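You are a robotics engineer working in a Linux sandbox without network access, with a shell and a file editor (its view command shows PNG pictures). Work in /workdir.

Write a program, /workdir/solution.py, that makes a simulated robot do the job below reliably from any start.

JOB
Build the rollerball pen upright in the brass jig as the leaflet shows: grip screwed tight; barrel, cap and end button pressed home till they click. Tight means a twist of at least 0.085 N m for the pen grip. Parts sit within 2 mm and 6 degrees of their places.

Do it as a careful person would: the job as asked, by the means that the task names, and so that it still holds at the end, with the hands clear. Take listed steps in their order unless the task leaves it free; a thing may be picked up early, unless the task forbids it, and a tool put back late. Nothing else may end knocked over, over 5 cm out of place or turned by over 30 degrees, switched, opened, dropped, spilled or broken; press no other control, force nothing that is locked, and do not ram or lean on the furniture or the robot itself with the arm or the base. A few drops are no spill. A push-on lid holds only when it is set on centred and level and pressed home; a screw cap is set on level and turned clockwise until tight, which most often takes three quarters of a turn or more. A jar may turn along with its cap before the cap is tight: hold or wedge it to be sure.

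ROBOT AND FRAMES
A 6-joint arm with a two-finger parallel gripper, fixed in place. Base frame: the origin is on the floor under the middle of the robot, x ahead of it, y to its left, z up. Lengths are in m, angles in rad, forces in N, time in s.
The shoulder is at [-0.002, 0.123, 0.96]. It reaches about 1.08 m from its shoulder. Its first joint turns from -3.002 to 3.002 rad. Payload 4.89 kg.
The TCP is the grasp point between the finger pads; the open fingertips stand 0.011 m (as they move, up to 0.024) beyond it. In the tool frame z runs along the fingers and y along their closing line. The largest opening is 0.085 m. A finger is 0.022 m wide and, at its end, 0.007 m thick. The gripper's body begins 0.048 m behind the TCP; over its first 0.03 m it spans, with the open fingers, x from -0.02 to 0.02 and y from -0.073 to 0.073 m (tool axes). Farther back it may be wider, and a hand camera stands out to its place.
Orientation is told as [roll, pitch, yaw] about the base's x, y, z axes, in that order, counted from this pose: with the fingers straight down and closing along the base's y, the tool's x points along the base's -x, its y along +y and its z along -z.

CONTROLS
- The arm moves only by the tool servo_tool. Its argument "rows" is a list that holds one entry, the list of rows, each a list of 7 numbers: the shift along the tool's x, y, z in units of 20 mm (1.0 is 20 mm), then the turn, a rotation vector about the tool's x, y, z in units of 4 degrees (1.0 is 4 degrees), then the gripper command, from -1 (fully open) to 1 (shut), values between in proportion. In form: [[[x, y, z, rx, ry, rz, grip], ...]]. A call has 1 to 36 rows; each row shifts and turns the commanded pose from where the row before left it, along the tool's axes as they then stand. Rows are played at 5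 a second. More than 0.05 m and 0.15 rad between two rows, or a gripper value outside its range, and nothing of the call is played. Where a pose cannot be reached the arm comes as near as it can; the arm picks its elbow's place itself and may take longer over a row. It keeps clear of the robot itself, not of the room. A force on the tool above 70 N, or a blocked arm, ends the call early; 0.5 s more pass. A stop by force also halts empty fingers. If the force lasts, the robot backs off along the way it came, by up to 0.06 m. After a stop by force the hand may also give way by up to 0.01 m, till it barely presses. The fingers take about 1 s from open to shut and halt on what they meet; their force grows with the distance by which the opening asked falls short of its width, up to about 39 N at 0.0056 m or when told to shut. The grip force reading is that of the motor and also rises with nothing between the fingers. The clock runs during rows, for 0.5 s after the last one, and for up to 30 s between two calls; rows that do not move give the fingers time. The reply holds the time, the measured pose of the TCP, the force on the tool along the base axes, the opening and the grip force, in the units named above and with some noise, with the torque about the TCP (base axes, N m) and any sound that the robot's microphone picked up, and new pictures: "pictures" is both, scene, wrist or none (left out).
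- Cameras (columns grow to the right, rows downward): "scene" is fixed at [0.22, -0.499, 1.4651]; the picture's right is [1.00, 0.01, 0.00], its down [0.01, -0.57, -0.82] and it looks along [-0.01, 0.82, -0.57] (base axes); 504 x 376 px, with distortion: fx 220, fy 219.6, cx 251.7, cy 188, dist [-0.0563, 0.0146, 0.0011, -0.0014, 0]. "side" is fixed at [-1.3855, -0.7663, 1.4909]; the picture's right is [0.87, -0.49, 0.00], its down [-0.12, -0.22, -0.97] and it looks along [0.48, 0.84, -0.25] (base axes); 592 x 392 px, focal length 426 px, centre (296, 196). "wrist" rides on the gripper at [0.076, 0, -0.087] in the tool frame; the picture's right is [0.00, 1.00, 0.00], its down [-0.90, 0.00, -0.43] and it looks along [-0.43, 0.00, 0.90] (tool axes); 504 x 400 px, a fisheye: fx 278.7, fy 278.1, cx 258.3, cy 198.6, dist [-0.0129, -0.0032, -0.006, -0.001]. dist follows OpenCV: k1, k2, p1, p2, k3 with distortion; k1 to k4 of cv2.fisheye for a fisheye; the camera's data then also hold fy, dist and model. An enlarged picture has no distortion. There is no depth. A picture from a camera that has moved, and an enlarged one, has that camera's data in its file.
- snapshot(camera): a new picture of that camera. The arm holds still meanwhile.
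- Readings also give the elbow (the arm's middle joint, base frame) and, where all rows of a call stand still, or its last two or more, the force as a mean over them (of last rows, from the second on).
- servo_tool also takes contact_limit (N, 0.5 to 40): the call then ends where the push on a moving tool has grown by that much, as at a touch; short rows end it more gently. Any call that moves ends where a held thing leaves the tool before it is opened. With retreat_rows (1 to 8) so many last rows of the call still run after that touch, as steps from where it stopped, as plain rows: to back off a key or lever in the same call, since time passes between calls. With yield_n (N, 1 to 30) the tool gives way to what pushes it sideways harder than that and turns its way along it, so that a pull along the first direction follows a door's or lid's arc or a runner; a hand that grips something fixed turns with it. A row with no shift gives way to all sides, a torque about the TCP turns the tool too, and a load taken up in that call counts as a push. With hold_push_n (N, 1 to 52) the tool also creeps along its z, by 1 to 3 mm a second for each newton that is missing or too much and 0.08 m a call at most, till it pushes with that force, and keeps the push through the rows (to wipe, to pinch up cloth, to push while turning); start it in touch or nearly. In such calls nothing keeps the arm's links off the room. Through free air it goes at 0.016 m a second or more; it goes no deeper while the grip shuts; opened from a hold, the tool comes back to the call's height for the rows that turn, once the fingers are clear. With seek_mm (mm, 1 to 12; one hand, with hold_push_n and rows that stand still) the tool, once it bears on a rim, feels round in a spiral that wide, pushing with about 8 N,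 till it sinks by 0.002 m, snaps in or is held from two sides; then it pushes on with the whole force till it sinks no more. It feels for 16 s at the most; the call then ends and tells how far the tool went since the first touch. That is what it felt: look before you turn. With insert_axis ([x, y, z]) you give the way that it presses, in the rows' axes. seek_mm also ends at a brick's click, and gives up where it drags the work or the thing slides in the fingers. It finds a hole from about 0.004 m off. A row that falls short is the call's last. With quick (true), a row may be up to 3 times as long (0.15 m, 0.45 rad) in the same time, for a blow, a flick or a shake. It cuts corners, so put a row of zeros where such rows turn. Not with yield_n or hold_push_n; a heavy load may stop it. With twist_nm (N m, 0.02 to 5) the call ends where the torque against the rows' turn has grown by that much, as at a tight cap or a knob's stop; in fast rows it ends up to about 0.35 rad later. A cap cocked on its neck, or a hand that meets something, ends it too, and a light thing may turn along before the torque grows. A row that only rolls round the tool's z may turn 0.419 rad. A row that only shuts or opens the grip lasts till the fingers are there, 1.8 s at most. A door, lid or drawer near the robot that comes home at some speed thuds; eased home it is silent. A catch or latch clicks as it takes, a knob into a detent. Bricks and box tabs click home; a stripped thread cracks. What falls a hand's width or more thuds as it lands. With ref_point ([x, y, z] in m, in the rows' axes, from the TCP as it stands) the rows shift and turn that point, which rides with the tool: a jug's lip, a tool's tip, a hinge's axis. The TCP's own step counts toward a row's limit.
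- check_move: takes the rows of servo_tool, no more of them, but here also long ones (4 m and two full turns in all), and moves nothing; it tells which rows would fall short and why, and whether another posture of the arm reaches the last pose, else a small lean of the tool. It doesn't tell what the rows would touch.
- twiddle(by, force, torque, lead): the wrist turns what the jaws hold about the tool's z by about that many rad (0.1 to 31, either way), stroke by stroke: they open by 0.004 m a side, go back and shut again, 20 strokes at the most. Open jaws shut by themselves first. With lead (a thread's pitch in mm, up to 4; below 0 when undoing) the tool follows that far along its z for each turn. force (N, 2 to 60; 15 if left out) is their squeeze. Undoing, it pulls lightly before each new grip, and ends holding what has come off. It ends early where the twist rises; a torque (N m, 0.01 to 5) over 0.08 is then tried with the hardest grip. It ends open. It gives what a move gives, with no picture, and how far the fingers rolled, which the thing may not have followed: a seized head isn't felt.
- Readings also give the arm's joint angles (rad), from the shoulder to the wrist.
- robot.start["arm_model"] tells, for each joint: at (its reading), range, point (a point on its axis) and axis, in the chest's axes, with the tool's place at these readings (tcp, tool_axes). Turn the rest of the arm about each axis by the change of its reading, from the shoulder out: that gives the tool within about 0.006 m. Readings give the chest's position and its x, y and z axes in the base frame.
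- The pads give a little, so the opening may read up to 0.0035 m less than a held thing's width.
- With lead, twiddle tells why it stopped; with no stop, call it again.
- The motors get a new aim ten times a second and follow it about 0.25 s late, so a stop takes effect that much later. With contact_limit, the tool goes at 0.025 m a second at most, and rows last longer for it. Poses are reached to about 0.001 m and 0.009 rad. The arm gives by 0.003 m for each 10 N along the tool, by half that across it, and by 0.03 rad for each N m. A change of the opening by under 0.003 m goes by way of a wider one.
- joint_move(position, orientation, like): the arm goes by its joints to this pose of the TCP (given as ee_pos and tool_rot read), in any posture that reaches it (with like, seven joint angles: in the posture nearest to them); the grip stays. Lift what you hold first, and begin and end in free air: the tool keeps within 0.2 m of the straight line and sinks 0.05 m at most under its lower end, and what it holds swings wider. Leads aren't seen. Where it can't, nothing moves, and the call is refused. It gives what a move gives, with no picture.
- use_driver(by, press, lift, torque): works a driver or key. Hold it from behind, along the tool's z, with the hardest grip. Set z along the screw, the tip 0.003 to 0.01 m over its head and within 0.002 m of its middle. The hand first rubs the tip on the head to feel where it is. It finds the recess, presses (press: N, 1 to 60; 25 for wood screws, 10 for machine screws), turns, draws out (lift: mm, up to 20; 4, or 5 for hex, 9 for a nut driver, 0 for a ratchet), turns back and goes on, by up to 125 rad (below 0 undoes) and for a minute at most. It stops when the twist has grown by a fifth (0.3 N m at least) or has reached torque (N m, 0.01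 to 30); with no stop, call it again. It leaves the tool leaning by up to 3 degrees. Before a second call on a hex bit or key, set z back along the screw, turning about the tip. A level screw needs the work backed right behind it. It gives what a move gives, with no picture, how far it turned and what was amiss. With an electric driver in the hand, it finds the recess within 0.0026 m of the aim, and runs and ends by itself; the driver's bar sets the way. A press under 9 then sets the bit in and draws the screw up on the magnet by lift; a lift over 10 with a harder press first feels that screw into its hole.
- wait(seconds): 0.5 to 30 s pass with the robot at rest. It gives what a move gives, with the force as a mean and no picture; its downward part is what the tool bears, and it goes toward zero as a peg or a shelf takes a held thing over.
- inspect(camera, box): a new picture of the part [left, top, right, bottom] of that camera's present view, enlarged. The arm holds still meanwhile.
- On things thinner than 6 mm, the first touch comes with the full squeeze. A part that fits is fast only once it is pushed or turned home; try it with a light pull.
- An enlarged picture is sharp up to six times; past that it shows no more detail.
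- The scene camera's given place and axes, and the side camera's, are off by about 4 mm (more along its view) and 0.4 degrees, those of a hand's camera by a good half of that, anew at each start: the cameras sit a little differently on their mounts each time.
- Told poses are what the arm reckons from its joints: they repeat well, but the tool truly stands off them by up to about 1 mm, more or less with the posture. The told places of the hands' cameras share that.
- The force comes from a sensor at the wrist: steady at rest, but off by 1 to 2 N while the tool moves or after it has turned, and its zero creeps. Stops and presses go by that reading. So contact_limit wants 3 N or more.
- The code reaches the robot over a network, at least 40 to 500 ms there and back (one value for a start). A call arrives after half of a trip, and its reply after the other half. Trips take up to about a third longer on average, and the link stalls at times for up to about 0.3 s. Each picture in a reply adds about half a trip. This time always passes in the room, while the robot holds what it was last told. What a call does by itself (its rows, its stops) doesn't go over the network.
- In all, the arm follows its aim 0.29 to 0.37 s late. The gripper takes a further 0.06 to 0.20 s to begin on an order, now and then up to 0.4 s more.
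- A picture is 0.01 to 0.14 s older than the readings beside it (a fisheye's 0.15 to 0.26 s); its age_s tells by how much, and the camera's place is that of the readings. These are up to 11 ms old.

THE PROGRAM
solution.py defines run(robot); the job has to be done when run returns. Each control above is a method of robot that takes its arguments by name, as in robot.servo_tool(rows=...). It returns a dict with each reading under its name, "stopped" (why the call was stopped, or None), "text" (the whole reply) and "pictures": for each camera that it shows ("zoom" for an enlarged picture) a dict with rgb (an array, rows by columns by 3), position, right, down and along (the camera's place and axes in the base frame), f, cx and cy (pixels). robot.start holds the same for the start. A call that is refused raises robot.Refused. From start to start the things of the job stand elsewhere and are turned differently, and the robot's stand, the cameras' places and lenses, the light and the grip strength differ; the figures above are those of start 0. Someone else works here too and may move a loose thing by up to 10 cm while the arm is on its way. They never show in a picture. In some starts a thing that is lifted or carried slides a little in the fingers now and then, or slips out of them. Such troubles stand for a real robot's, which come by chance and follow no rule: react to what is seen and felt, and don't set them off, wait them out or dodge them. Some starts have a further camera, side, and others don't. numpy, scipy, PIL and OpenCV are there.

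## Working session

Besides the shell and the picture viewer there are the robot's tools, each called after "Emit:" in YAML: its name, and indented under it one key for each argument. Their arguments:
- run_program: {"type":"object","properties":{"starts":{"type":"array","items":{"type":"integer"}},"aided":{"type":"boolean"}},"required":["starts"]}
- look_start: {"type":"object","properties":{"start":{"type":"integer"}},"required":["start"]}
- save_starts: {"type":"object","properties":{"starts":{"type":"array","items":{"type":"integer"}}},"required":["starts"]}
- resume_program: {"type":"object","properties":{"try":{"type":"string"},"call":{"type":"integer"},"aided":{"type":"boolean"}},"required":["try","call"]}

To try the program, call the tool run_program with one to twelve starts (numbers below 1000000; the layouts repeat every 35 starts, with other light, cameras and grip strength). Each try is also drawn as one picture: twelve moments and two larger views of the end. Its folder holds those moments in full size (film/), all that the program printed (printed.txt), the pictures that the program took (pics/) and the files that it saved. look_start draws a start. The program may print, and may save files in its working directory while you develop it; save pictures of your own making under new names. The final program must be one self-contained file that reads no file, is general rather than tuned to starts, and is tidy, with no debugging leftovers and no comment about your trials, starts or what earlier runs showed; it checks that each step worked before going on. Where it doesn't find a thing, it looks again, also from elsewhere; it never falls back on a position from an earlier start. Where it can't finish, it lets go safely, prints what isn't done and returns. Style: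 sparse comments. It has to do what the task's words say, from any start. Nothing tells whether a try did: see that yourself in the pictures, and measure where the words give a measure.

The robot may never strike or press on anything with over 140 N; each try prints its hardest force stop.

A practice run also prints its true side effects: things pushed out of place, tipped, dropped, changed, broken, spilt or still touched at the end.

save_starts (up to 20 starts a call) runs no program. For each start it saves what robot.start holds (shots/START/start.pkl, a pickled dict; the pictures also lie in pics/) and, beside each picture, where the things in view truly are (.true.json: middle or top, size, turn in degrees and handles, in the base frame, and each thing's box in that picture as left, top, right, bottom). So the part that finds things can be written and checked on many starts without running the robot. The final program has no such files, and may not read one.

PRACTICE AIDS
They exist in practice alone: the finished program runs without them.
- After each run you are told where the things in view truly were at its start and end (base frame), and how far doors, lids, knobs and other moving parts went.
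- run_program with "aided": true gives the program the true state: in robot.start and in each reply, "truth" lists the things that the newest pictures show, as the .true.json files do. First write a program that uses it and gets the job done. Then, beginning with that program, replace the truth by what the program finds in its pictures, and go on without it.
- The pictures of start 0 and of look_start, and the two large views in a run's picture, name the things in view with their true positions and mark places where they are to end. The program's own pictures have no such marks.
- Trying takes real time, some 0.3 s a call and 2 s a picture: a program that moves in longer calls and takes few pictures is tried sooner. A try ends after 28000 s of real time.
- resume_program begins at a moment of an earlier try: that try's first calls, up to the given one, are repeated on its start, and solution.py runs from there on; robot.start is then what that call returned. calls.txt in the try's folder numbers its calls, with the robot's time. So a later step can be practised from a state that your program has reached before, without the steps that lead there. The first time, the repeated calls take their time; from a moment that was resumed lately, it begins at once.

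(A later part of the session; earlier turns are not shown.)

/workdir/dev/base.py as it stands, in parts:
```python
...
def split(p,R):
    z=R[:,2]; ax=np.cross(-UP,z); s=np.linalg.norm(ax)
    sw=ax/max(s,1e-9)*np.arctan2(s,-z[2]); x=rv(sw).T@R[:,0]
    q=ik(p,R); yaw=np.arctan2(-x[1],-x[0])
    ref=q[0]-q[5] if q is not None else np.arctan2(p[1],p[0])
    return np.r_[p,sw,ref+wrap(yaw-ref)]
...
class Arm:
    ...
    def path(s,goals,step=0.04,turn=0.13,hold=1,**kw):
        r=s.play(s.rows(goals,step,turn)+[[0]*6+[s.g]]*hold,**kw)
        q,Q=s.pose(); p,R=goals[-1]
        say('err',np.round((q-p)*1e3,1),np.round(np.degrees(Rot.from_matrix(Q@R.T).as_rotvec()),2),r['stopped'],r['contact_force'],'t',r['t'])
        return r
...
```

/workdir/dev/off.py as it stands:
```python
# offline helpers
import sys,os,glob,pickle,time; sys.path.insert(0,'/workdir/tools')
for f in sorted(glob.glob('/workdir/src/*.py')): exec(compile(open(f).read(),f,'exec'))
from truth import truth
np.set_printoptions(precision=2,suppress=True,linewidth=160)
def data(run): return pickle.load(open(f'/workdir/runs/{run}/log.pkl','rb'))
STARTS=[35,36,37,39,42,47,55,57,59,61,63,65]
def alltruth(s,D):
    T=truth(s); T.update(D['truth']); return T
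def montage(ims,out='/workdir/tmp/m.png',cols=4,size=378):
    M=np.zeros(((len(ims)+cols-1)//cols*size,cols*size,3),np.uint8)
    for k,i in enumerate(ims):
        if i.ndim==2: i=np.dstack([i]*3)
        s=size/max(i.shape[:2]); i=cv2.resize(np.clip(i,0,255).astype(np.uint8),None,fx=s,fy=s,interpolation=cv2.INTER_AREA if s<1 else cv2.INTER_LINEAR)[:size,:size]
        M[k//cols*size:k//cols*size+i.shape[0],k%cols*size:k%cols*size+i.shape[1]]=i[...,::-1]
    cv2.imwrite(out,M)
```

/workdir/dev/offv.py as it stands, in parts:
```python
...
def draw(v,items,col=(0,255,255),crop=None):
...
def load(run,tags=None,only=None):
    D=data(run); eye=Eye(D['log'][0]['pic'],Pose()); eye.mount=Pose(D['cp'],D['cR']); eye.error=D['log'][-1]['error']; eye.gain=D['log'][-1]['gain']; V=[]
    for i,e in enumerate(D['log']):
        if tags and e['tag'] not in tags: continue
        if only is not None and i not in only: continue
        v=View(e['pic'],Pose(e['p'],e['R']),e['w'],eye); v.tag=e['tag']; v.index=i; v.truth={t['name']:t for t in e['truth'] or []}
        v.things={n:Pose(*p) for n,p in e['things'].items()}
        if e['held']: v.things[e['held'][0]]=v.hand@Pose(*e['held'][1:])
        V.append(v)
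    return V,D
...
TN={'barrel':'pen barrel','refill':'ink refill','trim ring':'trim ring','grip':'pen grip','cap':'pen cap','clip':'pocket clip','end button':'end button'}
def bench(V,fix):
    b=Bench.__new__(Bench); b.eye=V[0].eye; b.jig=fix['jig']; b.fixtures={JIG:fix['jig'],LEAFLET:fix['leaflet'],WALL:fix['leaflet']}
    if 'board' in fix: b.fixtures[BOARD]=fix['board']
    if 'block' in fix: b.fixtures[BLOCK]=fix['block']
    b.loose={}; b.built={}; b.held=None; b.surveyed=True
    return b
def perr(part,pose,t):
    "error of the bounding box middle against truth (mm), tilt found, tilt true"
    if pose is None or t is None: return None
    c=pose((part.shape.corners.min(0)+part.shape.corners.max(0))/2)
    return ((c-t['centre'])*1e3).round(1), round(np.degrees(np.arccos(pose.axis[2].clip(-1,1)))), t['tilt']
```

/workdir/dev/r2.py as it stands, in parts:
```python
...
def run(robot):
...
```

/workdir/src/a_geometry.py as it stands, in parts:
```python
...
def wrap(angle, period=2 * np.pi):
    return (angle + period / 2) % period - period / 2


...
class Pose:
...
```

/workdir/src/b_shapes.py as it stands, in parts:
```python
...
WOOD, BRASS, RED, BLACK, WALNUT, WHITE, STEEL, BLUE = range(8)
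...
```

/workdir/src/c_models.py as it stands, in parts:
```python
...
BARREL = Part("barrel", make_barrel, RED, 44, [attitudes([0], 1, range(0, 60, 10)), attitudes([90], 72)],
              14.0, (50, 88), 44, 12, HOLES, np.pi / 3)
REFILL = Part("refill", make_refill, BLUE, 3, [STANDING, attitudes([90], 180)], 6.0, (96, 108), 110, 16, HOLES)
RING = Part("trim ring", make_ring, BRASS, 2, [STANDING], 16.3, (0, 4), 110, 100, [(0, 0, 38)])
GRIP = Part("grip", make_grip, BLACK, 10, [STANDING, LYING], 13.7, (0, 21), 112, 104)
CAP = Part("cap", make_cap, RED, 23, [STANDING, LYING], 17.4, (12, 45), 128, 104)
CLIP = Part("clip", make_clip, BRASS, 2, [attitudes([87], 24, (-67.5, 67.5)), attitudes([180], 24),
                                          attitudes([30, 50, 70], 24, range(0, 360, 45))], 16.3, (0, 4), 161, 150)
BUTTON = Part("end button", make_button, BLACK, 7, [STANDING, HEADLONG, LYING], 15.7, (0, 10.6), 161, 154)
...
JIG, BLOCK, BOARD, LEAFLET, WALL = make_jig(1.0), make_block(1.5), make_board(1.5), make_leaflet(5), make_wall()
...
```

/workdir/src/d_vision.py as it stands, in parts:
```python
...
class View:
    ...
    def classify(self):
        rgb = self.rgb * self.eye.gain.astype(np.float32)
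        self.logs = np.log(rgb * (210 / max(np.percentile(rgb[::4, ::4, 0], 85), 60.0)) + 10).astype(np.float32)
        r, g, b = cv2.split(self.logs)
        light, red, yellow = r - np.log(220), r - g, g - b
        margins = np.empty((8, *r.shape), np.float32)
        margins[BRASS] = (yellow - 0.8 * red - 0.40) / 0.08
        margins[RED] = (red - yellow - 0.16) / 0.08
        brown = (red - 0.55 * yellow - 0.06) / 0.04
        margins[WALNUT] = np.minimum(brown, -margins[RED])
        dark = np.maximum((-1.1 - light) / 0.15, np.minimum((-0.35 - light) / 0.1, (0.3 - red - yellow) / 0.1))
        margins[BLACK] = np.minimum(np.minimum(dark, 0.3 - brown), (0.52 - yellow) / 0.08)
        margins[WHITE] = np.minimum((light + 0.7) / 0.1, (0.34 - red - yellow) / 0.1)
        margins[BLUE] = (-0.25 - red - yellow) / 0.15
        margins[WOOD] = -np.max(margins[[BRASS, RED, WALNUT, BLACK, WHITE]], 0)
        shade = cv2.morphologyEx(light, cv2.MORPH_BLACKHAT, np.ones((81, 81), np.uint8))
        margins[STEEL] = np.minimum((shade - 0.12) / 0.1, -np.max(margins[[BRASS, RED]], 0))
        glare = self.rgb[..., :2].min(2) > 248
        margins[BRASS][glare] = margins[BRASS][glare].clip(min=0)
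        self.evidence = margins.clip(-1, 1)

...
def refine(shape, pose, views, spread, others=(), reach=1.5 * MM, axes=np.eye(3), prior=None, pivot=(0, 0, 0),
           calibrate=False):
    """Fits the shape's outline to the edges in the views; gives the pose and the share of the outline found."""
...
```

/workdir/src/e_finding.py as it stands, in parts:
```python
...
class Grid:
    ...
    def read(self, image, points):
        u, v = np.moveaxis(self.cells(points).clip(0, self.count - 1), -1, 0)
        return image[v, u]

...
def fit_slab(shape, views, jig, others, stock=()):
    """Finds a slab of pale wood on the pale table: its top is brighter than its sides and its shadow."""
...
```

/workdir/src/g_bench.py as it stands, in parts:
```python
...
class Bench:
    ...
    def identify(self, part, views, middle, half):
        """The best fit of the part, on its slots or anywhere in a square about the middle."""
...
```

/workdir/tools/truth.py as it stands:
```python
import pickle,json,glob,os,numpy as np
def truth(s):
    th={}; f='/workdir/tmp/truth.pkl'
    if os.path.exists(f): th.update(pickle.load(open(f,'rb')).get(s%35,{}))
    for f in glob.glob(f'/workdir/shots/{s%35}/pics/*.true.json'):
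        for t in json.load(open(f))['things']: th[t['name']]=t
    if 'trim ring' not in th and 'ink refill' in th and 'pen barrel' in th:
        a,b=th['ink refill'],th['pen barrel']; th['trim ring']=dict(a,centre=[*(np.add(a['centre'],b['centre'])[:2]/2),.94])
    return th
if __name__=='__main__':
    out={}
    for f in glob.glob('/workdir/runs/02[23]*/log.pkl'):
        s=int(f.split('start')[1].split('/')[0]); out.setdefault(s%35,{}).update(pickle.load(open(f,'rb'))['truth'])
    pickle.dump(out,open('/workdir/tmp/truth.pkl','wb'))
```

Emit:
run_program:
  starts: [106,107,112,117,125,127,129,131,135,137,108,119]
  aided: true

```text
start 106: the program ran to its end; ended at 147 s after 69 calls; force stops 0; side effects: none; picture: runs/025_start106/film.png
truly, at the start (base frame, m): ink refill middle [0.748, 0.448, 0.967], turned -171.0 degrees; pocket clip middle [0.486, 0.101, 0.911], turned -133.0 degrees; pen barrel middle [0.867, 0.466, 0.955], turned -171.0 degrees; pen grip middle [0.7, 0.188, 0.915], turned 5.0 degrees; pen cap middle [0.454, 0.187, 0.928], turned 141.0 degrees; end button middle [0.742, 0.202, 0.907], turned -143.0 degrees; peg board middle [0.571, 0.142, 0.934], turned -132.0 degrees
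truly, at the end (base frame, m): ink refill middle [0.748, 0.448, 0.967], turned -171.0 degrees; trim ring middle [0.808, 0.457, 0.94], turned -171.0 degrees; pen barrel middle [0.867, 0.466, 0.955], turned -171.0 degrees; pen grip middle [0.7, 0.188, 0.915], turned 5.0 degrees; pen cap middle [0.454, 0.187, 0.928], turned 141.0 degrees; pen parts block middle [0.808, 0.457, 0.922], turned -171.0 degrees; leaflet middle [0.871, 0.074, 1.033], turned -129.0 degrees; stamp case lid middle [1.018, 0.672, 0.922], turned -45.0 degrees; top drawer middle [0.725, 0.265, 0.779], slid to 0.0 (shut 0.0, open 0.475); peg board middle [0.571, 0.142, 0.934], turned -132.0 degrees
truly, parts that move: top drawer slides from 0 (shut) to 475 (open) mm: 0 at the start, 0 to 0 on the way, 0 at the end; second drawer slides from 0 (shut) to 475 (open) mm: 0 at the start, 0 to 0 on the way, 0 at the end
jig [734.  251.3 898.5] cal [ 3.1 -2.8 -3.6 -3.3 -3.  -1.5] 21

start 107: the program ran to its end; ended at 168 s after 69 calls; force stops 0; side effects: none; picture: runs/025_start107/film.png
truly, at the start (base frame, m): ink refill middle [0.797, 0.45, 0.967], turned -144.0 degrees; pocket clip middle [0.683, 0.231, 0.914], turned 63.0 degrees; pen barrel middle [0.894, 0.522, 0.955], turned -144.0 degrees; pen grip middle [0.722, 0.24, 0.915], turned 36.0 degrees; pen cap middle [0.602, 0.258, 0.928], turned 1.0 degrees
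truly, at the end (base frame, m): ink refill middle [0.797, 0.45, 0.967], turned -144.0 degrees; trim ring middle [0.846, 0.486, 0.94], turned -144.0 degrees; pocket clip middle [0.683, 0.231, 0.914], turned 63.0 degrees; pen barrel middle [0.894, 0.522, 0.955], turned -144.0 degrees; pen grip middle [0.722, 0.24, 0.915], turned 36.0 degrees; pen cap middle [0.602, 0.258, 0.928], turned 1.0 degrees; end button middle [0.716, 0.16, 0.925], turned -49.0 degrees; pen parts block middle [0.846, 0.486, 0.922], turned -144.0 degrees; stamp case lid middle [1.053, 0.708, 0.922], turned -45.0 degrees; top drawer middle [0.76, 0.301, 0.779], slid to 0.0 (shut 0.0, open 0.475); leaflet middle [0.906, 0.139, 1.033], turned -133.0 degrees
truly, parts that move: top drawer slides from 0 (shut) to 475 (open) mm: 0 at the start, 0 to 0 on the way, 0 at the end; second drawer slides from 0 (shut) to 475 (open) mm: 0 at the start, 0 to 0 on the way, 0 at the end
jig [767.5 287.5 899.7] cal [  0.2  -0.4   1.    1.3 -10.    4. ] 21

start 112: the program ran to its end; ended at 173 s after 69 calls; force stops 0; side effects: none; picture: runs/025_start112/film.png
truly, at the start (base frame, m): ink refill middle [0.586, -0.048, 0.967], turned -113.0 degrees; trim ring middle [0.61, 0.008, 0.94], turned -113.0 degrees; pocket clip middle [0.643, -0.379, 0.925], turned 24.0 degrees; pen barrel middle [0.633, 0.063, 0.955], turned -113.0 degrees; pen cap middle [0.638, -0.179, 0.928], turned -56.0 degrees; end button middle [0.711, -0.144, 0.919], turned -155.0 degrees; peg board middle [0.69, -0.334, 0.934], turned -88.0 degrees; pen parts block middle [0.61, 0.008, 0.922], turned -113.0 degrees
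truly, at the end (base frame, m): ink refill middle [0.586, -0.048, 0.967], turned -113.0 degrees; trim ring middle [0.61, 0.008, 0.94], turned -113.0 degrees; pen barrel middle [0.633, 0.063, 0.955], turned -113.0 degrees; pen grip middle [0.822, -0.072, 0.915], turned -13.0 degrees; pen cap middle [0.638, -0.179, 0.928], turned -56.0 degrees; end button middle [0.711, -0.144, 0.919], turned -155.0 degrees; leaflet middle [0.952, -0.1, 1.033], turned -91.0 degrees; pen parts block middle [0.61, 0.008, 0.922], turned -113.0 degrees; peg board middle [0.69, -0.334, 0.934], turned -88.0 degrees; top drawer middle [0.725, -0.15, 0.779], slid to 0.0 (shut 0.0, open 0.475); second drawer middle [0.725, -0.15, 0.635], slid to 0.0 (shut 0.0, open 0.475)
truly, parts that move: top drawer slides from 0 (shut) to 475 (open) mm: 0 at the start, 0 to 0 on the way, 0 at the end; second drawer slides from 0 (shut) to 475 (open) mm: 0 at the start, 0 to 0 on the way, 0 at the end
jig [ 740.4 -153.7  898.9] cal [ 0.4  2.   1.1  0.8  0.5 -1. ] 21

start 117: the program ran to its end; ended at 151 s after 69 calls; force stops 0; side effects: none; picture: runs/025_start117/film.png
truly, at the start (base frame, m): ink refill middle [0.658, 0.422, 0.967], turned -157.0 degrees; pocket clip middle [0.553, 0.184, 0.925], turned -60.0 degrees; pen barrel middle [0.768, 0.469, 0.955], turned -157.0 degrees; pen grip middle [0.588, 0.453, 0.915], turned 166.0 degrees; pen cap middle [0.516, 0.226, 0.946], turned 12.0 degrees; end button middle [0.456, 0.122, 0.907], turned -145.0 degrees; peg board middle [0.546, 0.194, 0.934], turned -123.0 degrees; pen parts block middle [0.713, 0.446, 0.922], turned -157.0 degrees; leaflet middle [0.823, 0.165, 1.033], turned -137.0 degrees; top drawer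 middle [0.654, 0.336, 0.779], slid to 0.0 (shut 0.0, open 0.475)
truly, at the end (base frame, m): ink refill middle [0.658, 0.422, 0.967], turned -157.0 degrees; trim ring middle [0.713, 0.446, 0.94], turned -157.0 degrees; pen barrel middle [0.768, 0.469, 0.955], turned -157.0 degrees; pen grip middle [0.588, 0.453, 0.915], turned 166.0 degrees; pen cap middle [0.516, 0.226, 0.946], turned 12.0 degrees; end button middle [0.456, 0.122, 0.907], turned -145.0 degrees; pen parts block middle [0.713, 0.446, 0.922], turned -157.0 degrees; leaflet middle [0.823, 0.165, 1.033], turned -137.0 degrees; top drawer middle [0.654, 0.336, 0.779], slid to 0.0 (shut 0.0, open 0.475); peg board middle [0.546, 0.194, 0.934], turned -123.0 degrees; stamp case lid middle [0.948, 0.742, 0.922], turned -45.0 degrees
truly, parts that move: top drawer slides from 0 (shut) to 475 (open) mm: 0 at the start, 0 to 0 on the way, 0 at the end; second drawer slides from 0 (shut) to 475 (open) mm: 0 at the start, 0 to 0 on the way, 0 at the end
jig [661.  320.8 900. ] cal [ 0.  -2.4  3.6  2.8  0.  -4. ] 21

start 125: the program ran to its end; ended at 146 s after 69 calls; force stops 0; side effects: none; picture: runs/025_start125/film.png
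truly, at the start (base frame, m): ink refill middle [0.76, 0.323, 0.967], turned -133.0 degrees; pocket clip middle [0.527, 0.119, 0.925], turned -135.0 degrees; pen barrel middle [0.841, 0.411, 0.955], turned -133.0 degrees; pen grip middle [0.702, 0.056, 0.915], turned 162.0 degrees; pen cap middle [0.599, 0.237, 0.928], turned 135.0 degrees; end button middle [0.51, 0.239, 0.908], turned -137.0 degrees; peg board middle [0.518, 0.129, 0.934], turned -130.0 degrees
truly, at the end (base frame, m): ink refill middle [0.76, 0.323, 0.967], turned -133.0 degrees; trim ring middle [0.801, 0.367, 0.94], turned -133.0 degrees; pen barrel middle [0.841, 0.411, 0.955], turned -133.0 degrees; pen grip middle [0.702, 0.056, 0.915], turned 162.0 degrees; pen cap middle [0.599, 0.237, 0.928], turned 135.0 degrees; end button middle [0.51, 0.239, 0.908], turned -137.0 degrees; pen parts block middle [0.801, 0.367, 0.922], turned -133.0 degrees; stamp case lid middle [1.018, 0.601, 0.922], turned -45.0 degrees; leaflet middle [0.946, 0.1, 1.033], turned -134.0 degrees; top drawer middle [0.725, 0.194, 0.779], slid to 0.0 (shut 0.0, open 0.475)
truly, parts that move: top drawer slides from 0 (shut) to 475 (open) mm: 0 at the start, 0 to 0 on the way, 0 at the end
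jig [731.8 180.4 899.4] cal [-1.4 -0.2  3.2  2.4 -3.7 -0.8] 21

start 127: the program ran to its end; ended at 153 s after 69 calls; force stops 0; side effects: none; picture: runs/025_start127/film.png
truly, at the start (base frame, m): ink refill middle [0.677, 0.507, 0.967], turned -139.0 degrees; pocket clip middle [0.72, 0.214, 0.907], turned -21.0 degrees; pen barrel middle [0.767, 0.586, 0.955], turned -139.0 degrees; pen grip middle [0.673, 0.353, 0.915], turned 141.0 degrees; pen cap middle [0.872, 0.375, 0.928], turned 148.0 degrees
truly, at the end (base frame, m): ink refill middle [0.677, 0.507, 0.967], turned -139.0 degrees; trim ring middle [0.722, 0.547, 0.94], turned -139.0 degrees; pocket clip middle [0.72, 0.214, 0.907], turned -21.0 degrees; pen barrel middle [0.767, 0.586, 0.955], turned -139.0 degrees; pen grip middle [0.673, 0.353, 0.915], turned 141.0 degrees; pen cap middle [0.872, 0.375, 0.928], turned 148.0 degrees; end button middle [0.737, 0.419, 0.907], turned 36.0 degrees; leaflet middle [0.888, 0.17, 1.033], turned -129.0 degrees; peg board middle [0.634, 0.251, 0.934], turned -135.0 degrees; pen parts block middle [0.722, 0.547, 0.922], turned -139.0 degrees; top drawer middle [0.76, 0.371, 0.779], slid to 0.0 (shut 0.0, open 0.475)
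truly, parts that move: top drawer slides from 0 (shut) to 475 (open) mm: 0 at the start, 0 to 0 on the way, 0 at the end; second drawer slides from 0 (shut) to 475 (open) mm: 0 at the start, 0 to 0 on the way, 0 at the end
jig [767.7 356.5 899.5] cal [ 1.8  0.2 -0.5  4.  -8.   1.4] 21

start 129: the program ran to its end; ended at 148 s after 69 calls; force stops 0; side effects: none; picture: runs/025_start129/film.png
truly, at the start (base frame, m): ink refill middle [0.73, 0.401, 0.967], turned -138.0 degrees; pocket clip middle [0.585, 0.253, 0.925], turned 15.0 degrees; pen barrel middle [0.819, 0.482, 0.955], turned -138.0 degrees; pen grip middle [0.628, 0.193, 0.933], turned -77.0 degrees; pen cap middle [0.522, 0.288, 0.909], turned -156.0 degrees; end button middle [0.579, 0.279, 0.925], turned -103.0 degrees; peg board middle [0.596, 0.225, 0.934], turned -154.0 degrees; pen parts block middle [0.775, 0.441, 0.922], turned -138.0 degrees; leaflet middle [0.924, 0.207, 1.033], turned -133.0 degrees
truly, at the end (base frame, m): ink refill middle [0.73, 0.401, 0.967], turned -138.0 degrees; trim ring middle [0.775, 0.441, 0.94], turned -138.0 degrees; pocket clip middle [0.585, 0.253, 0.925], turned 15.0 degrees; pen barrel middle [0.819, 0.482, 0.955], turned -138.0 degrees; pen grip middle [0.628, 0.193, 0.933], turned -77.0 degrees; pen cap middle [0.522, 0.288, 0.909], turned -156.0 degrees; end button middle [0.579, 0.279, 0.925], turned -103.0 degrees; pen parts block middle [0.775, 0.441, 0.922], turned -138.0 degrees; leaflet middle [0.924, 0.207, 1.033], turned -133.0 degrees; peg board middle [0.596, 0.225, 0.934], turned -154.0 degrees; top drawer middle [0.76, 0.3, 0.779], slid to 0.0 (shut 0.0, open 0.475); stamp case lid middle [1.054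, 0.707, 0.922], turned -45.0 degrees
truly, parts that move: top drawer slides from 0 (shut) to 475 (open) mm: 0 at the start, 0 to 0 on the way, 0 at the end; second drawer slides from 0 (shut) to 475 (open) mm: 0 at the start, 0 to 0 on the way, 0 at the end
jig [766.7 289.  899.3] cal [-3.1  0.2  3.4 -1.9 -2.4  0.1] 21

start 131: the program ran to its end; ended at 160 s after 69 calls; force stops 0; side effects: none; picture: runs/025_start131/film.png
truly, at the start (base frame, m): ink refill middle [0.659, 0.425, 0.967], turned -170.0 degrees; trim ring middle [0.718, 0.435, 0.94], turned -170.0 degrees; pocket clip middle [0.517, 0.177, 0.925], turned 72.0 degrees; pen barrel middle [0.777, 0.445, 0.955], turned -170.0 degrees; pen grip middle [0.678, 0.217, 0.915], turned -107.0 degrees; pen cap middle [0.485, 0.028, 0.909], turned 22.0 degrees; end button middle [0.392, 0.207, 0.907], turned 52.0 degrees
truly, at the end (base frame, m): ink refill middle [0.659, 0.425, 0.967], turned -170.0 degrees; trim ring middle [0.718, 0.435, 0.94], turned -170.0 degrees; pocket clip middle [0.517, 0.177, 0.925], turned 72.0 degrees; pen barrel middle [0.777, 0.445, 0.955], turned -170.0 degrees; pen grip middle [0.678, 0.217, 0.915], turned -107.0 degrees; pen cap middle [0.485, 0.028, 0.909], turned 22.0 degrees; end button middle [0.392, 0.207, 0.907], turned 52.0 degrees; pen parts block middle [0.718, 0.435, 0.922], turned -170.0 degrees; leaflet middle [0.848, 0.165, 1.033], turned -135.0 degrees; top drawer middle [0.619, 0.3, 0.779], slid to 0.0 (shut 0.0, open 0.475); stamp case lid middle [0.912, 0.707, 0.922], turned -45.0 degrees; peg board middle [0.497, 0.16, 0.934], turned -137.0 degrees
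truly, parts that move: top drawer slides from 0 (shut) to 475 (open) mm: 0 at the start, 0 to 0 on the way, 0 at the end; second drawer slides from 0 (shut) to 475 (open) mm: 0 at the start, 0 to 0 on the way, 0 at the end
jig [625.9 285.4 899.1] cal [ 1.5  2.8 -4.   3.   1.2  0.9] 21

start 135: the program ran to its end; ended at 174 s after 69 calls; force stops 0; side effects: none; picture: runs/025_start135/film.png
truly, at the start (base frame, m): ink refill middle [0.711, 0.398, 0.967], turned -169.0 degrees; pocket clip middle [0.553, 0.202, 0.925], turned 20.0 degrees; pen barrel middle [0.829, 0.42, 0.955], turned -169.0 degrees; pen grip middle [0.672, 0.208, 0.907], turned 110.0 degrees; pen cap middle [0.488, 0.141, 0.946], turned 25.0 degrees; end button middle [0.586, 0.164, 0.925], turned 103.0 degrees; peg board middle [0.573, 0.164, 0.934], turned -165.0 degrees; pen parts block middle [0.77, 0.409, 0.922], turned -169.0 degrees
truly, at the end (base frame, m): ink refill middle [0.711, 0.398, 0.967], turned -169.0 degrees; trim ring middle [0.77, 0.409, 0.94], turned -169.0 degrees; pen barrel middle [0.829, 0.42, 0.955], turned -169.0 degrees; pen cap middle [0.488, 0.141, 0.946], turned 25.0 degrees; pen parts block middle [0.77, 0.409, 0.922], turned -169.0 degrees; leaflet middle [0.923, 0.142, 1.033], turned -135.0 degrees; top drawer middle [0.725, 0.265, 0.779], slid to 0.0 (shut 0.0, open 0.475); peg board middle [0.573, 0.164, 0.934], turned -165.0 degrees; stamp case lid middle [1.018, 0.672, 0.922], turned -45.0 degrees
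truly, parts that move: top drawer slides from 0 (shut) to 475 (open) mm: 0 at the start, 0 to 0 on the way, 0 at the end; second drawer slides from 0 (shut) to 475 (open) mm: 0 at the start, 0 to 0 on the way, 0 at the end
jig [731.6 252.7 899.4] cal [ 0.3  0.3  0.4  0.5 -3.   3.2] 21

start 137: the program ran to its end; ended at 151 s after 69 calls; force stops 0; side effects: none; picture: runs/025_start137/film.png
truly, at the start (base frame, m): ink refill middle [0.684, 0.401, 0.967], turned -110.0 degrees; trim ring middle [0.705, 0.457, 0.94], turned -110.0 degrees; pocket clip middle [0.604, 0.146, 0.926], turned -102.0 degrees; pen barrel middle [0.726, 0.513, 0.955], turned -110.0 degrees; pen grip middle [0.745, 0.297, 0.915], turned 129.0 degrees; pen cap middle [0.621, 0.308, 0.909], turned -140.0 degrees; end button middle [0.611, 0.352, 0.907], turned -82.0 degrees; peg board middle [0.531, 0.133, 0.934], turned -152.0 degrees; leaflet middle [0.809, 0.063, 1.033], turned -136.0 degrees
truly, at the end (base frame, m): ink refill middle [0.684, 0.401, 0.967], turned -110.0 degrees; trim ring middle [0.705, 0.457, 0.94], turned -110.0 degrees; pocket clip middle [0.604, 0.146, 0.926], turned -102.0 degrees; pen barrel middle [0.726, 0.513, 0.955], turned -110.0 degrees; pen grip middle [0.745, 0.297, 0.915], turned 129.0 degrees; pen cap middle [0.621, 0.308, 0.909], turned -140.0 degrees; end button middle [0.611, 0.352, 0.907], turned -82.0 degrees; leaflet middle [0.809, 0.063, 1.033], turned -136.0 degrees; pen parts block middle [0.705, 0.457, 0.922], turned -110.0 degrees; peg board middle [0.531, 0.133, 0.934], turned -152.0 degrees; top drawer middle [0.654, 0.265, 0.779], slid to 0.0 (shut 0.0, open 0.475); second drawer middle [0.654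, 0.265, 0.635], slid to 0.0 (shut 0.0, open 0.475)
truly, parts that move: top drawer slides from 0 (shut) to 475 (open) mm: 0 at the start, 0 to 0 on the way, 0 at the end; second drawer slides from 0 (shut) to 475 (open) mm: 0 at the start, 0 to 0 on the way, 0 at the end
jig [660.8 251.  899.8] cal [ 4.1  0.1 -1.   0.5 -5.8 -0.1] 21

start 108: the program ran to its end; ended at 147 s after 70 calls; force stops 0; side effects: none; picture: runs/025_start108/film.png
truly, at the start (base frame, m): ink refill middle [0.671, 0.425, 0.967], turned -160.0 degrees; trim ring middle [0.728, 0.445, 0.94], turned -160.0 degrees; pocket clip middle [0.456, 0.271, 0.925], turned 64.0 degrees; pen barrel middle [0.784, 0.466, 0.955], turned -160.0 degrees; pen grip middle [0.38, 0.201, 0.933], turned 109.0 degrees; pen cap middle [0.618, 0.255, 0.94], turned -39.0 degrees; end button middle [0.486, 0.046, 0.907], turned 137.0 degrees; peg board middle [0.425, 0.275, 0.934], turned -138.0 degrees; leaflet middle [0.8, 0.196, 1.033], turned -143.0 degrees; top drawer middle [0.619, 0.301, 0.779], slid to 0.0 (shut 0.0, open 0.475)
truly, at the end (base frame, m): ink refill middle [0.671, 0.425, 0.967], turned -160.0 degrees; trim ring middle [0.728, 0.445, 0.94], turned -160.0 degrees; pocket clip middle [0.456, 0.271, 0.925], turned 64.0 degrees; pen barrel middle [0.784, 0.466, 0.955], turned -160.0 degrees; pen grip middle [0.38, 0.201, 0.933], turned 109.0 degrees; pen cap middle [0.618, 0.255, 0.94], turned -39.0 degrees; pen parts block middle [0.728, 0.445, 0.922], turned -160.0 degrees; leaflet middle [0.8, 0.196, 1.033], turned -143.0 degrees; stamp case lid middle [0.912, 0.707, 0.922], turned -45.0 degrees; top drawer middle [0.619, 0.301, 0.779], slid to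 0.0 (shut 0.0, open 0.475); peg board middle [0.425, 0.275, 0.934], turned -138.0 degrees
truly, parts that move: top drawer slides from 0 (shut) to 475 (open) mm: 0 at the start, 0 to 0 on the way, 0 at the end
jig [625.2 286.4 899.1] cal [ 3.6  0.4 -3.9  1.8 -6.   0.2] 21

start 119: the program ran to its end; ended at 158 s after 69 calls; force stops 0; side effects: none; picture: runs/025_start119/film.png
truly, at the start (base frame, m): ink refill middle [0.672, 0.474, 0.967], turned -106.0 degrees; pocket clip middle [0.54, 0.175, 0.926], turned 12.0 degrees; pen barrel middle [0.705, 0.59, 0.955], turned -106.0 degrees; pen grip middle [0.58, 0.3, 0.933], turned 89.0 degrees; pen cap middle [0.592, 0.357, 0.928], turned 18.0 degrees; end button middle [0.38, 0.245, 0.907], turned 126.0 degrees; peg board middle [0.536, 0.217, 0.934], turned -143.0 degrees
truly, at the end (base frame, m): ink refill middle [0.672, 0.474, 0.967], turned -106.0 degrees; trim ring middle [0.688, 0.532, 0.94], turned -106.0 degrees; pocket clip middle [0.54, 0.175, 0.926], turned 12.0 degrees; pen barrel middle [0.705, 0.59, 0.955], turned -106.0 degrees; pen grip middle [0.58, 0.3, 0.933], turned 89.0 degrees; pen cap middle [0.592, 0.357, 0.928], turned 18.0 degrees; end button middle [0.38, 0.245, 0.907], turned 126.0 degrees; pen parts block middle [0.688, 0.532, 0.922], turned -106.0 degrees; stamp case lid middle [0.948, 0.742, 0.922], turned -45.0 degrees; top drawer middle [0.654, 0.336, 0.779], slid to 0.0 (shut 0.0, open 0.475); leaflet middle [0.855, 0.229, 1.033], turned -136.0 degrees
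truly, parts that move: top drawer slides from 0 (shut) to 475 (open) mm: 0 at the start, 0 to 0 on the way, 0 at the end
jig [660.9 322.7 899.4] cal [ 4.2  0.8 -3.7  1.  -0.8 -0. ] 21
```

```bash
cd /workdir
sed -i "s/v.truth={t\['name'\]:t for t in e\['truth'\] or \[\]}/v.part=e.get('part'); v.truth={t['name']:t for t in e['truth'] or []}/" dev/offv.py
cat > tmp/f4.py <<'E'
exec(open('dev/off.py').read()); exec(open('dev/offv.py').read())
from multiprocessing import Pool
cv2.setNumThreads(1)
def job(run):
    s=int(run.split('start')[1]); V,D=load(run,['scan']); T=truth(s); T.update(D['truth']); th=V[-1].things; jig,leaf=th['jig'],th['leaflet']; t=time.time()
    l0=leaf; leaf,ql=refine(LEAFLET,leaf,V,[.03,.03,0,0,0,.1],reach=.015)
    O=[(JIG,jig),(LEAFLET,leaf),(WALL,leaf)]
    b,qb=fit_slab(BOARD,V,jig,O); k,qk=fit_slab(BLOCK,V,jig,O+[(BOARD,b)],(BARREL,RING))
    e=lambda p,n:'%s %.1f'%(((p.p-T[n]['centre'])[:2]*1e3).round(1),np.degrees(wrap(p.yaw-np.radians(T[n]['yaw'])))) if n in T else None
    print(s,'leaf %.2f'%ql,((l0.p-leaf.p)[:2]*1e3).round(),e(leaf,'leaflet'),'board %.2f'%qb,e(b,'peg board'),'block %.2f'%qk,e(k,'trim ring'),flush=True)
    return run,{n:(p.p,p.R) for n,p in dict(jig=jig,leaflet=leaf,board=b,block=k).items()}
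runs=[os.path.basename(r) for r in sorted(glob.glob('runs/02[45]_*')) if not r.endswith('72')]
pickle.dump(dict(Pool(2).map(job,runs)),open('tmp/fix2.pkl','wb'))
E
OMP_NUM_THREADS=1 OPENBLAS_NUM_THREADS=1 python3 tmp/f4.py
```

```text
90 leaf 0.33 [-3. -0.] None board 0.42 [0.  1.6] 0.1 block 0.05 [1.7 1.2] -179.8
100 leaf 0.38 [ 9. -2.] None board 0.30 [-1.4 -1.9] -0.4 block 0.03 [ 0.3 -1.8] -0.5
70 leaf 0.54 [ 1. -2.] [1. 1.] 0.3 board 0.30 [ 0.5 -1.7] 0.3 block 0.05 [-1.   1.4] -0.7
92 leaf 0.46 [ 3. -3.] [ 4.4 -1.7] 0.2 board 0.48 [ 0.9 -1.8] 0.1 block 0.07 [ 0.4 -0.9] 0.3
82 leaf 0.46 [-7.  4.] None board 0.41 [ 0.7 -0.9] -0.4 block 0.08 [1.9 0.2] 0.5
96 leaf 0.54 [17.  2.] None board 0.47 [-0.2 -0. ] -0.5 block 0.04 [ 4.4 -1.5] -0.4
108 leaf 0.43 [1. 2.] [-1.4 -1.7] -1.3 board 0.33 [-0.9 -0.3] 0.3 block 0.02 [ 1.3 -0.9] 179.8
98 leaf 0.24 [1. 0.] [0.1 0.2] 0.2 board 0.43 [-0.4  1.1] -0.0 block 0.08 [-1.4 -1. ] 179.3
112 leaf 0.57 [-3. -2.] [2.9 1.6] 0.2 board 0.50 [0.5 1. ] 0.0 block 0.09 [0.2 1. ] 179.8
106 leaf 0.32 [-2.  2.] [ 6.2 -0.3] 0.4 board 0.28 [ 2.  -0.2] -0.3 block 0.01 [3.2 0.5] -0.5
117 leaf 0.39 [-6.  2.] [ 3.  -2.8] 0.3 board 0.41 [-0.2 -1.7] -0.3 block 0.05 [ 1.5 -1.3] 0.1
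107 leaf 0.42 [-6.  0.] [3.1 1. ] 0.9 board 0.38 [0.4 1.1] -0.6 block 0.09 [0.5 1.1] -179.5
119 leaf 0.34 [2. 4.] [ 1.9 -0.7] -0.5 board 0.32 [-0.6  1. ] -0.3 block 0.02 [0.9 2. ] -179.7
129 leaf 0.47 [-5. -4.] [-0.4  4.8] 0.6 board 0.36 [-0.5  2.9] 0.5 block 0.09 [-1.2  4. ] 0.2
125 leaf 0.29 [-4.  1.] [ 1.  -1.6] -0.4 board 0.45 [-0.3  0.2] 0.4 block 0.09 [-0.6  0.5] -179.6
131 leaf 0.42 [8. 2.] [ 0.1 -3.9] -0.6 board 0.40 [-0.3 -1.9] -0.4 block 0.05 [ 0.7 -1.2] 179.8
127 leaf 0.49 [-18.  -3.] [ 4.6 -0.4] 0.1 board 0.49 [ 1.  -1.1] 0.0 block 0.09 [ 1.1 -0.3] 0.1
135 leaf 0.50 [-0.  1.] [0.6 2.1] -0.1 board 0.37 [-0.6  0.9] -0.3 block 0.07 [-0.1  1.4] -0.3
137 leaf 0.46 [-0.  2.] [ 1.9 -3.3] -0.0 board 0.48 [-0.4 -0.9] -0.1 block 0.03 [0.1 0.4] -179.6
```

```bash
cd /workdir && python3 - <<'E'
s=open('src/d_vision.py').read()
s=s.replace('''        margins[RED] = (red - yellow - 0.16) / 0.08
        brown = (red - 0.55 * yellow - 0.06) / 0.04
        margins[WALNUT] = np.minimum(brown, -margins[RED])
''','''        margins[RED] = np.interp(red - yellow, (-0.17, -0.08, 0.1, 0.22), (-1, 0.3, 0.4, 1))
        brown = (red - 0.55 * yellow - 0.06) / 0.04
        margins[WALNUT] = np.minimum(brown, (0.16 - red + yellow) / 0.08)
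''')
open('src/d_vision.py','w').write(s)
E
cat >> dev/offv.py <<'E'
from multiprocessing import Pool
cv2.setNumThreads(1)
def fixtures(run): return {n:Pose(*p) for n,p in pickle.load(open('/workdir/tmp/fix2.pkl','rb'))[run].items()}
def runtruth(run,D):
    T=truth(int(run.split('start')[1])); T.update(D['truth']); return T
def runlist(pat): return [os.path.basename(r) for r in sorted(glob.glob('/workdir/runs/'+pat)) if not r.endswith('start72')]
E
cat > tmp/f6.py <<'E'
exec(open('dev/off.py').read()); exec(open('dev/offv.py').read())
def job(run):
    V,D=load(run,['close']); T=runtruth(run,D); b=bench(V,fixtures(run)); out={}; txt=run
    for part in (BARREL,RING,REFILL,CAP,GRIP,BUTTON,CLIP):
        vs=[v for v in V if v.part==part.name]; t=T[TN[part.name]]
        pose,q=b.identify(part,vs,np.array(t['centre']),.03+.06*(part in (BARREL,REFILL)))
        if pose: b.loose[part]=pose; out[part.name]=(pose.p,pose.R,q)
        e=perr(part,pose,t); txt+=' | %.2f'%q+(' ok' if e and np.abs(e[0][:2]).max()<3 and abs(e[1]-e[2])<10 else f' {part.name} {e}')
    print(txt,flush=True); return run,out
pickle.dump(dict(Pool(2).map(job,runlist('025*'))),open('tmp/parts.pkl','wb'))
E
export OMP_NUM_THREADS=1 OPENBLAS_NUM_THREADS=1; time python3 tmp/f6.py
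```

```text
025_start106 | 0.16 ok | 0.73 ok | 0.29 ok | 0.31 ok | 0.25 ok | 0.20 ok | 0.13 clip (array([  9.9, -10.8,  -0.4]), 56, 36)
025_start108 | 0.15 ok | 0.43 ok | 0.38 ok | 0.38 ok | 0.38 ok | 0.20 ok | 0.20 ok
025_start112 | 0.26 ok | 0.71 ok | 0.50 ok | 0.38 ok | 0.37 ok | 0.31 ok | 0.71 ok
025_start107 | 0.22 ok | 0.15 trim ring (array([-3. ,  1.6,  3.7]), 0, 0) | 0.48 ok | 0.31 ok | 0.38 ok | 0.28 ok | 0.23 clip (array([-2.7,  2.2, -2.3]), 33, 46)
025_start117 | 0.30 ok | 0.17 ok | 0.47 ok | 0.34 ok | 0.39 ok | 0.48 ok | 0.65 ok
025_start125 | 0.13 ok | 0.19 ok | 0.39 ok | 0.36 ok | 0.38 ok | 0.12 end button (array([ 1.7, -1.7, -1.8]), 1, 90) | 0.08 clip (array([-6. , -6.3, -5.3]), 65, 87)
025_start119 | 0.30 ok | 0.06 ok | 0.32 ok | 0.31 ok | 0.37 ok | 0.19 ok | 0.60 ok
025_start127 | 0.20 ok | 0.20 ok | 0.50 ok | 0.34 ok | 0.23 ok | 0.27 ok | 0.70 ok
025_start135 | 0.20 ok | 0.17 trim ring (array([-3. ,  3.4,  3.5]), 2, 0) | 0.42 ok | 0.42 ok | 0.46 ok | 0.28 ok | 0.53 ok
025_start129 | 0.16 ok | 0.18 trim ring (array([-3.3,  4.2,  2.6]), 0, 0) | 0.46 ok | 0.16 cap (array([ 1.8, -3.7, -1.7]), 89, 90) | 0.41 ok | 0.31 ok | 0.59 ok
025_start137 | 0.22 ok | 0.06 trim ring (array([-3.4, -1.1,  2.5]), 0, 0) | 0.54 ok | 0.13 cap (array([ 3.7, -4.6, -1.2]), 89, 90) | 0.42 ok | 0.14 ok | 0.25 ok
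025_start131 | 0.21 ok | 0.63 ok | 0.58 ok | 0.15 cap (array([-2.8,  4.6, -1.6]), 89, 90) | 0.38 ok | 0.27 ok | 0.49 ok
real	0m15.303s
user	0m28.341s
sys	0m0.526s
```

```bash
cd /workdir && cat > tmp/v4.py <<'E'
exec(open('dev/off.py').read()); exec(open('dev/offv.py').read())
P=pickle.load(open('tmp/parts.pkl','rb')); ims=[]
for a in sys.argv[1:]:
    s,n=a.split(':'); run=runlist(f'025*{s}')[0]; part=eval(n); V,D=load(run,['close'])
    for v in V:
        if v.part==part.name:
            pose=Pose(*P[run][part.name][:2]); c=(pose(part.middle) if part is not CLIP else pose([0,0,-.01]),part.length/2+.012+.012*(part is CLIP))
            ims.append(draw(v,[(part.shape,pose)],crop=c))
            v.rgb=np.dstack([127+127*v.evidence[part.colour]]*3); ims.append(draw(v,[],crop=c))
montage(ims,cols=8,size=200)
E
python3 tmp/v4.py 107:RING 135:RING 119:RING 137:RING 125:BUTTON 137:BUTTON 125:CLIP 106:CLIP 107:CLIP 108:CLIP 129:CAP 137:CAP 125:BARREL 108:BARREL
```

```text
(no output)
```

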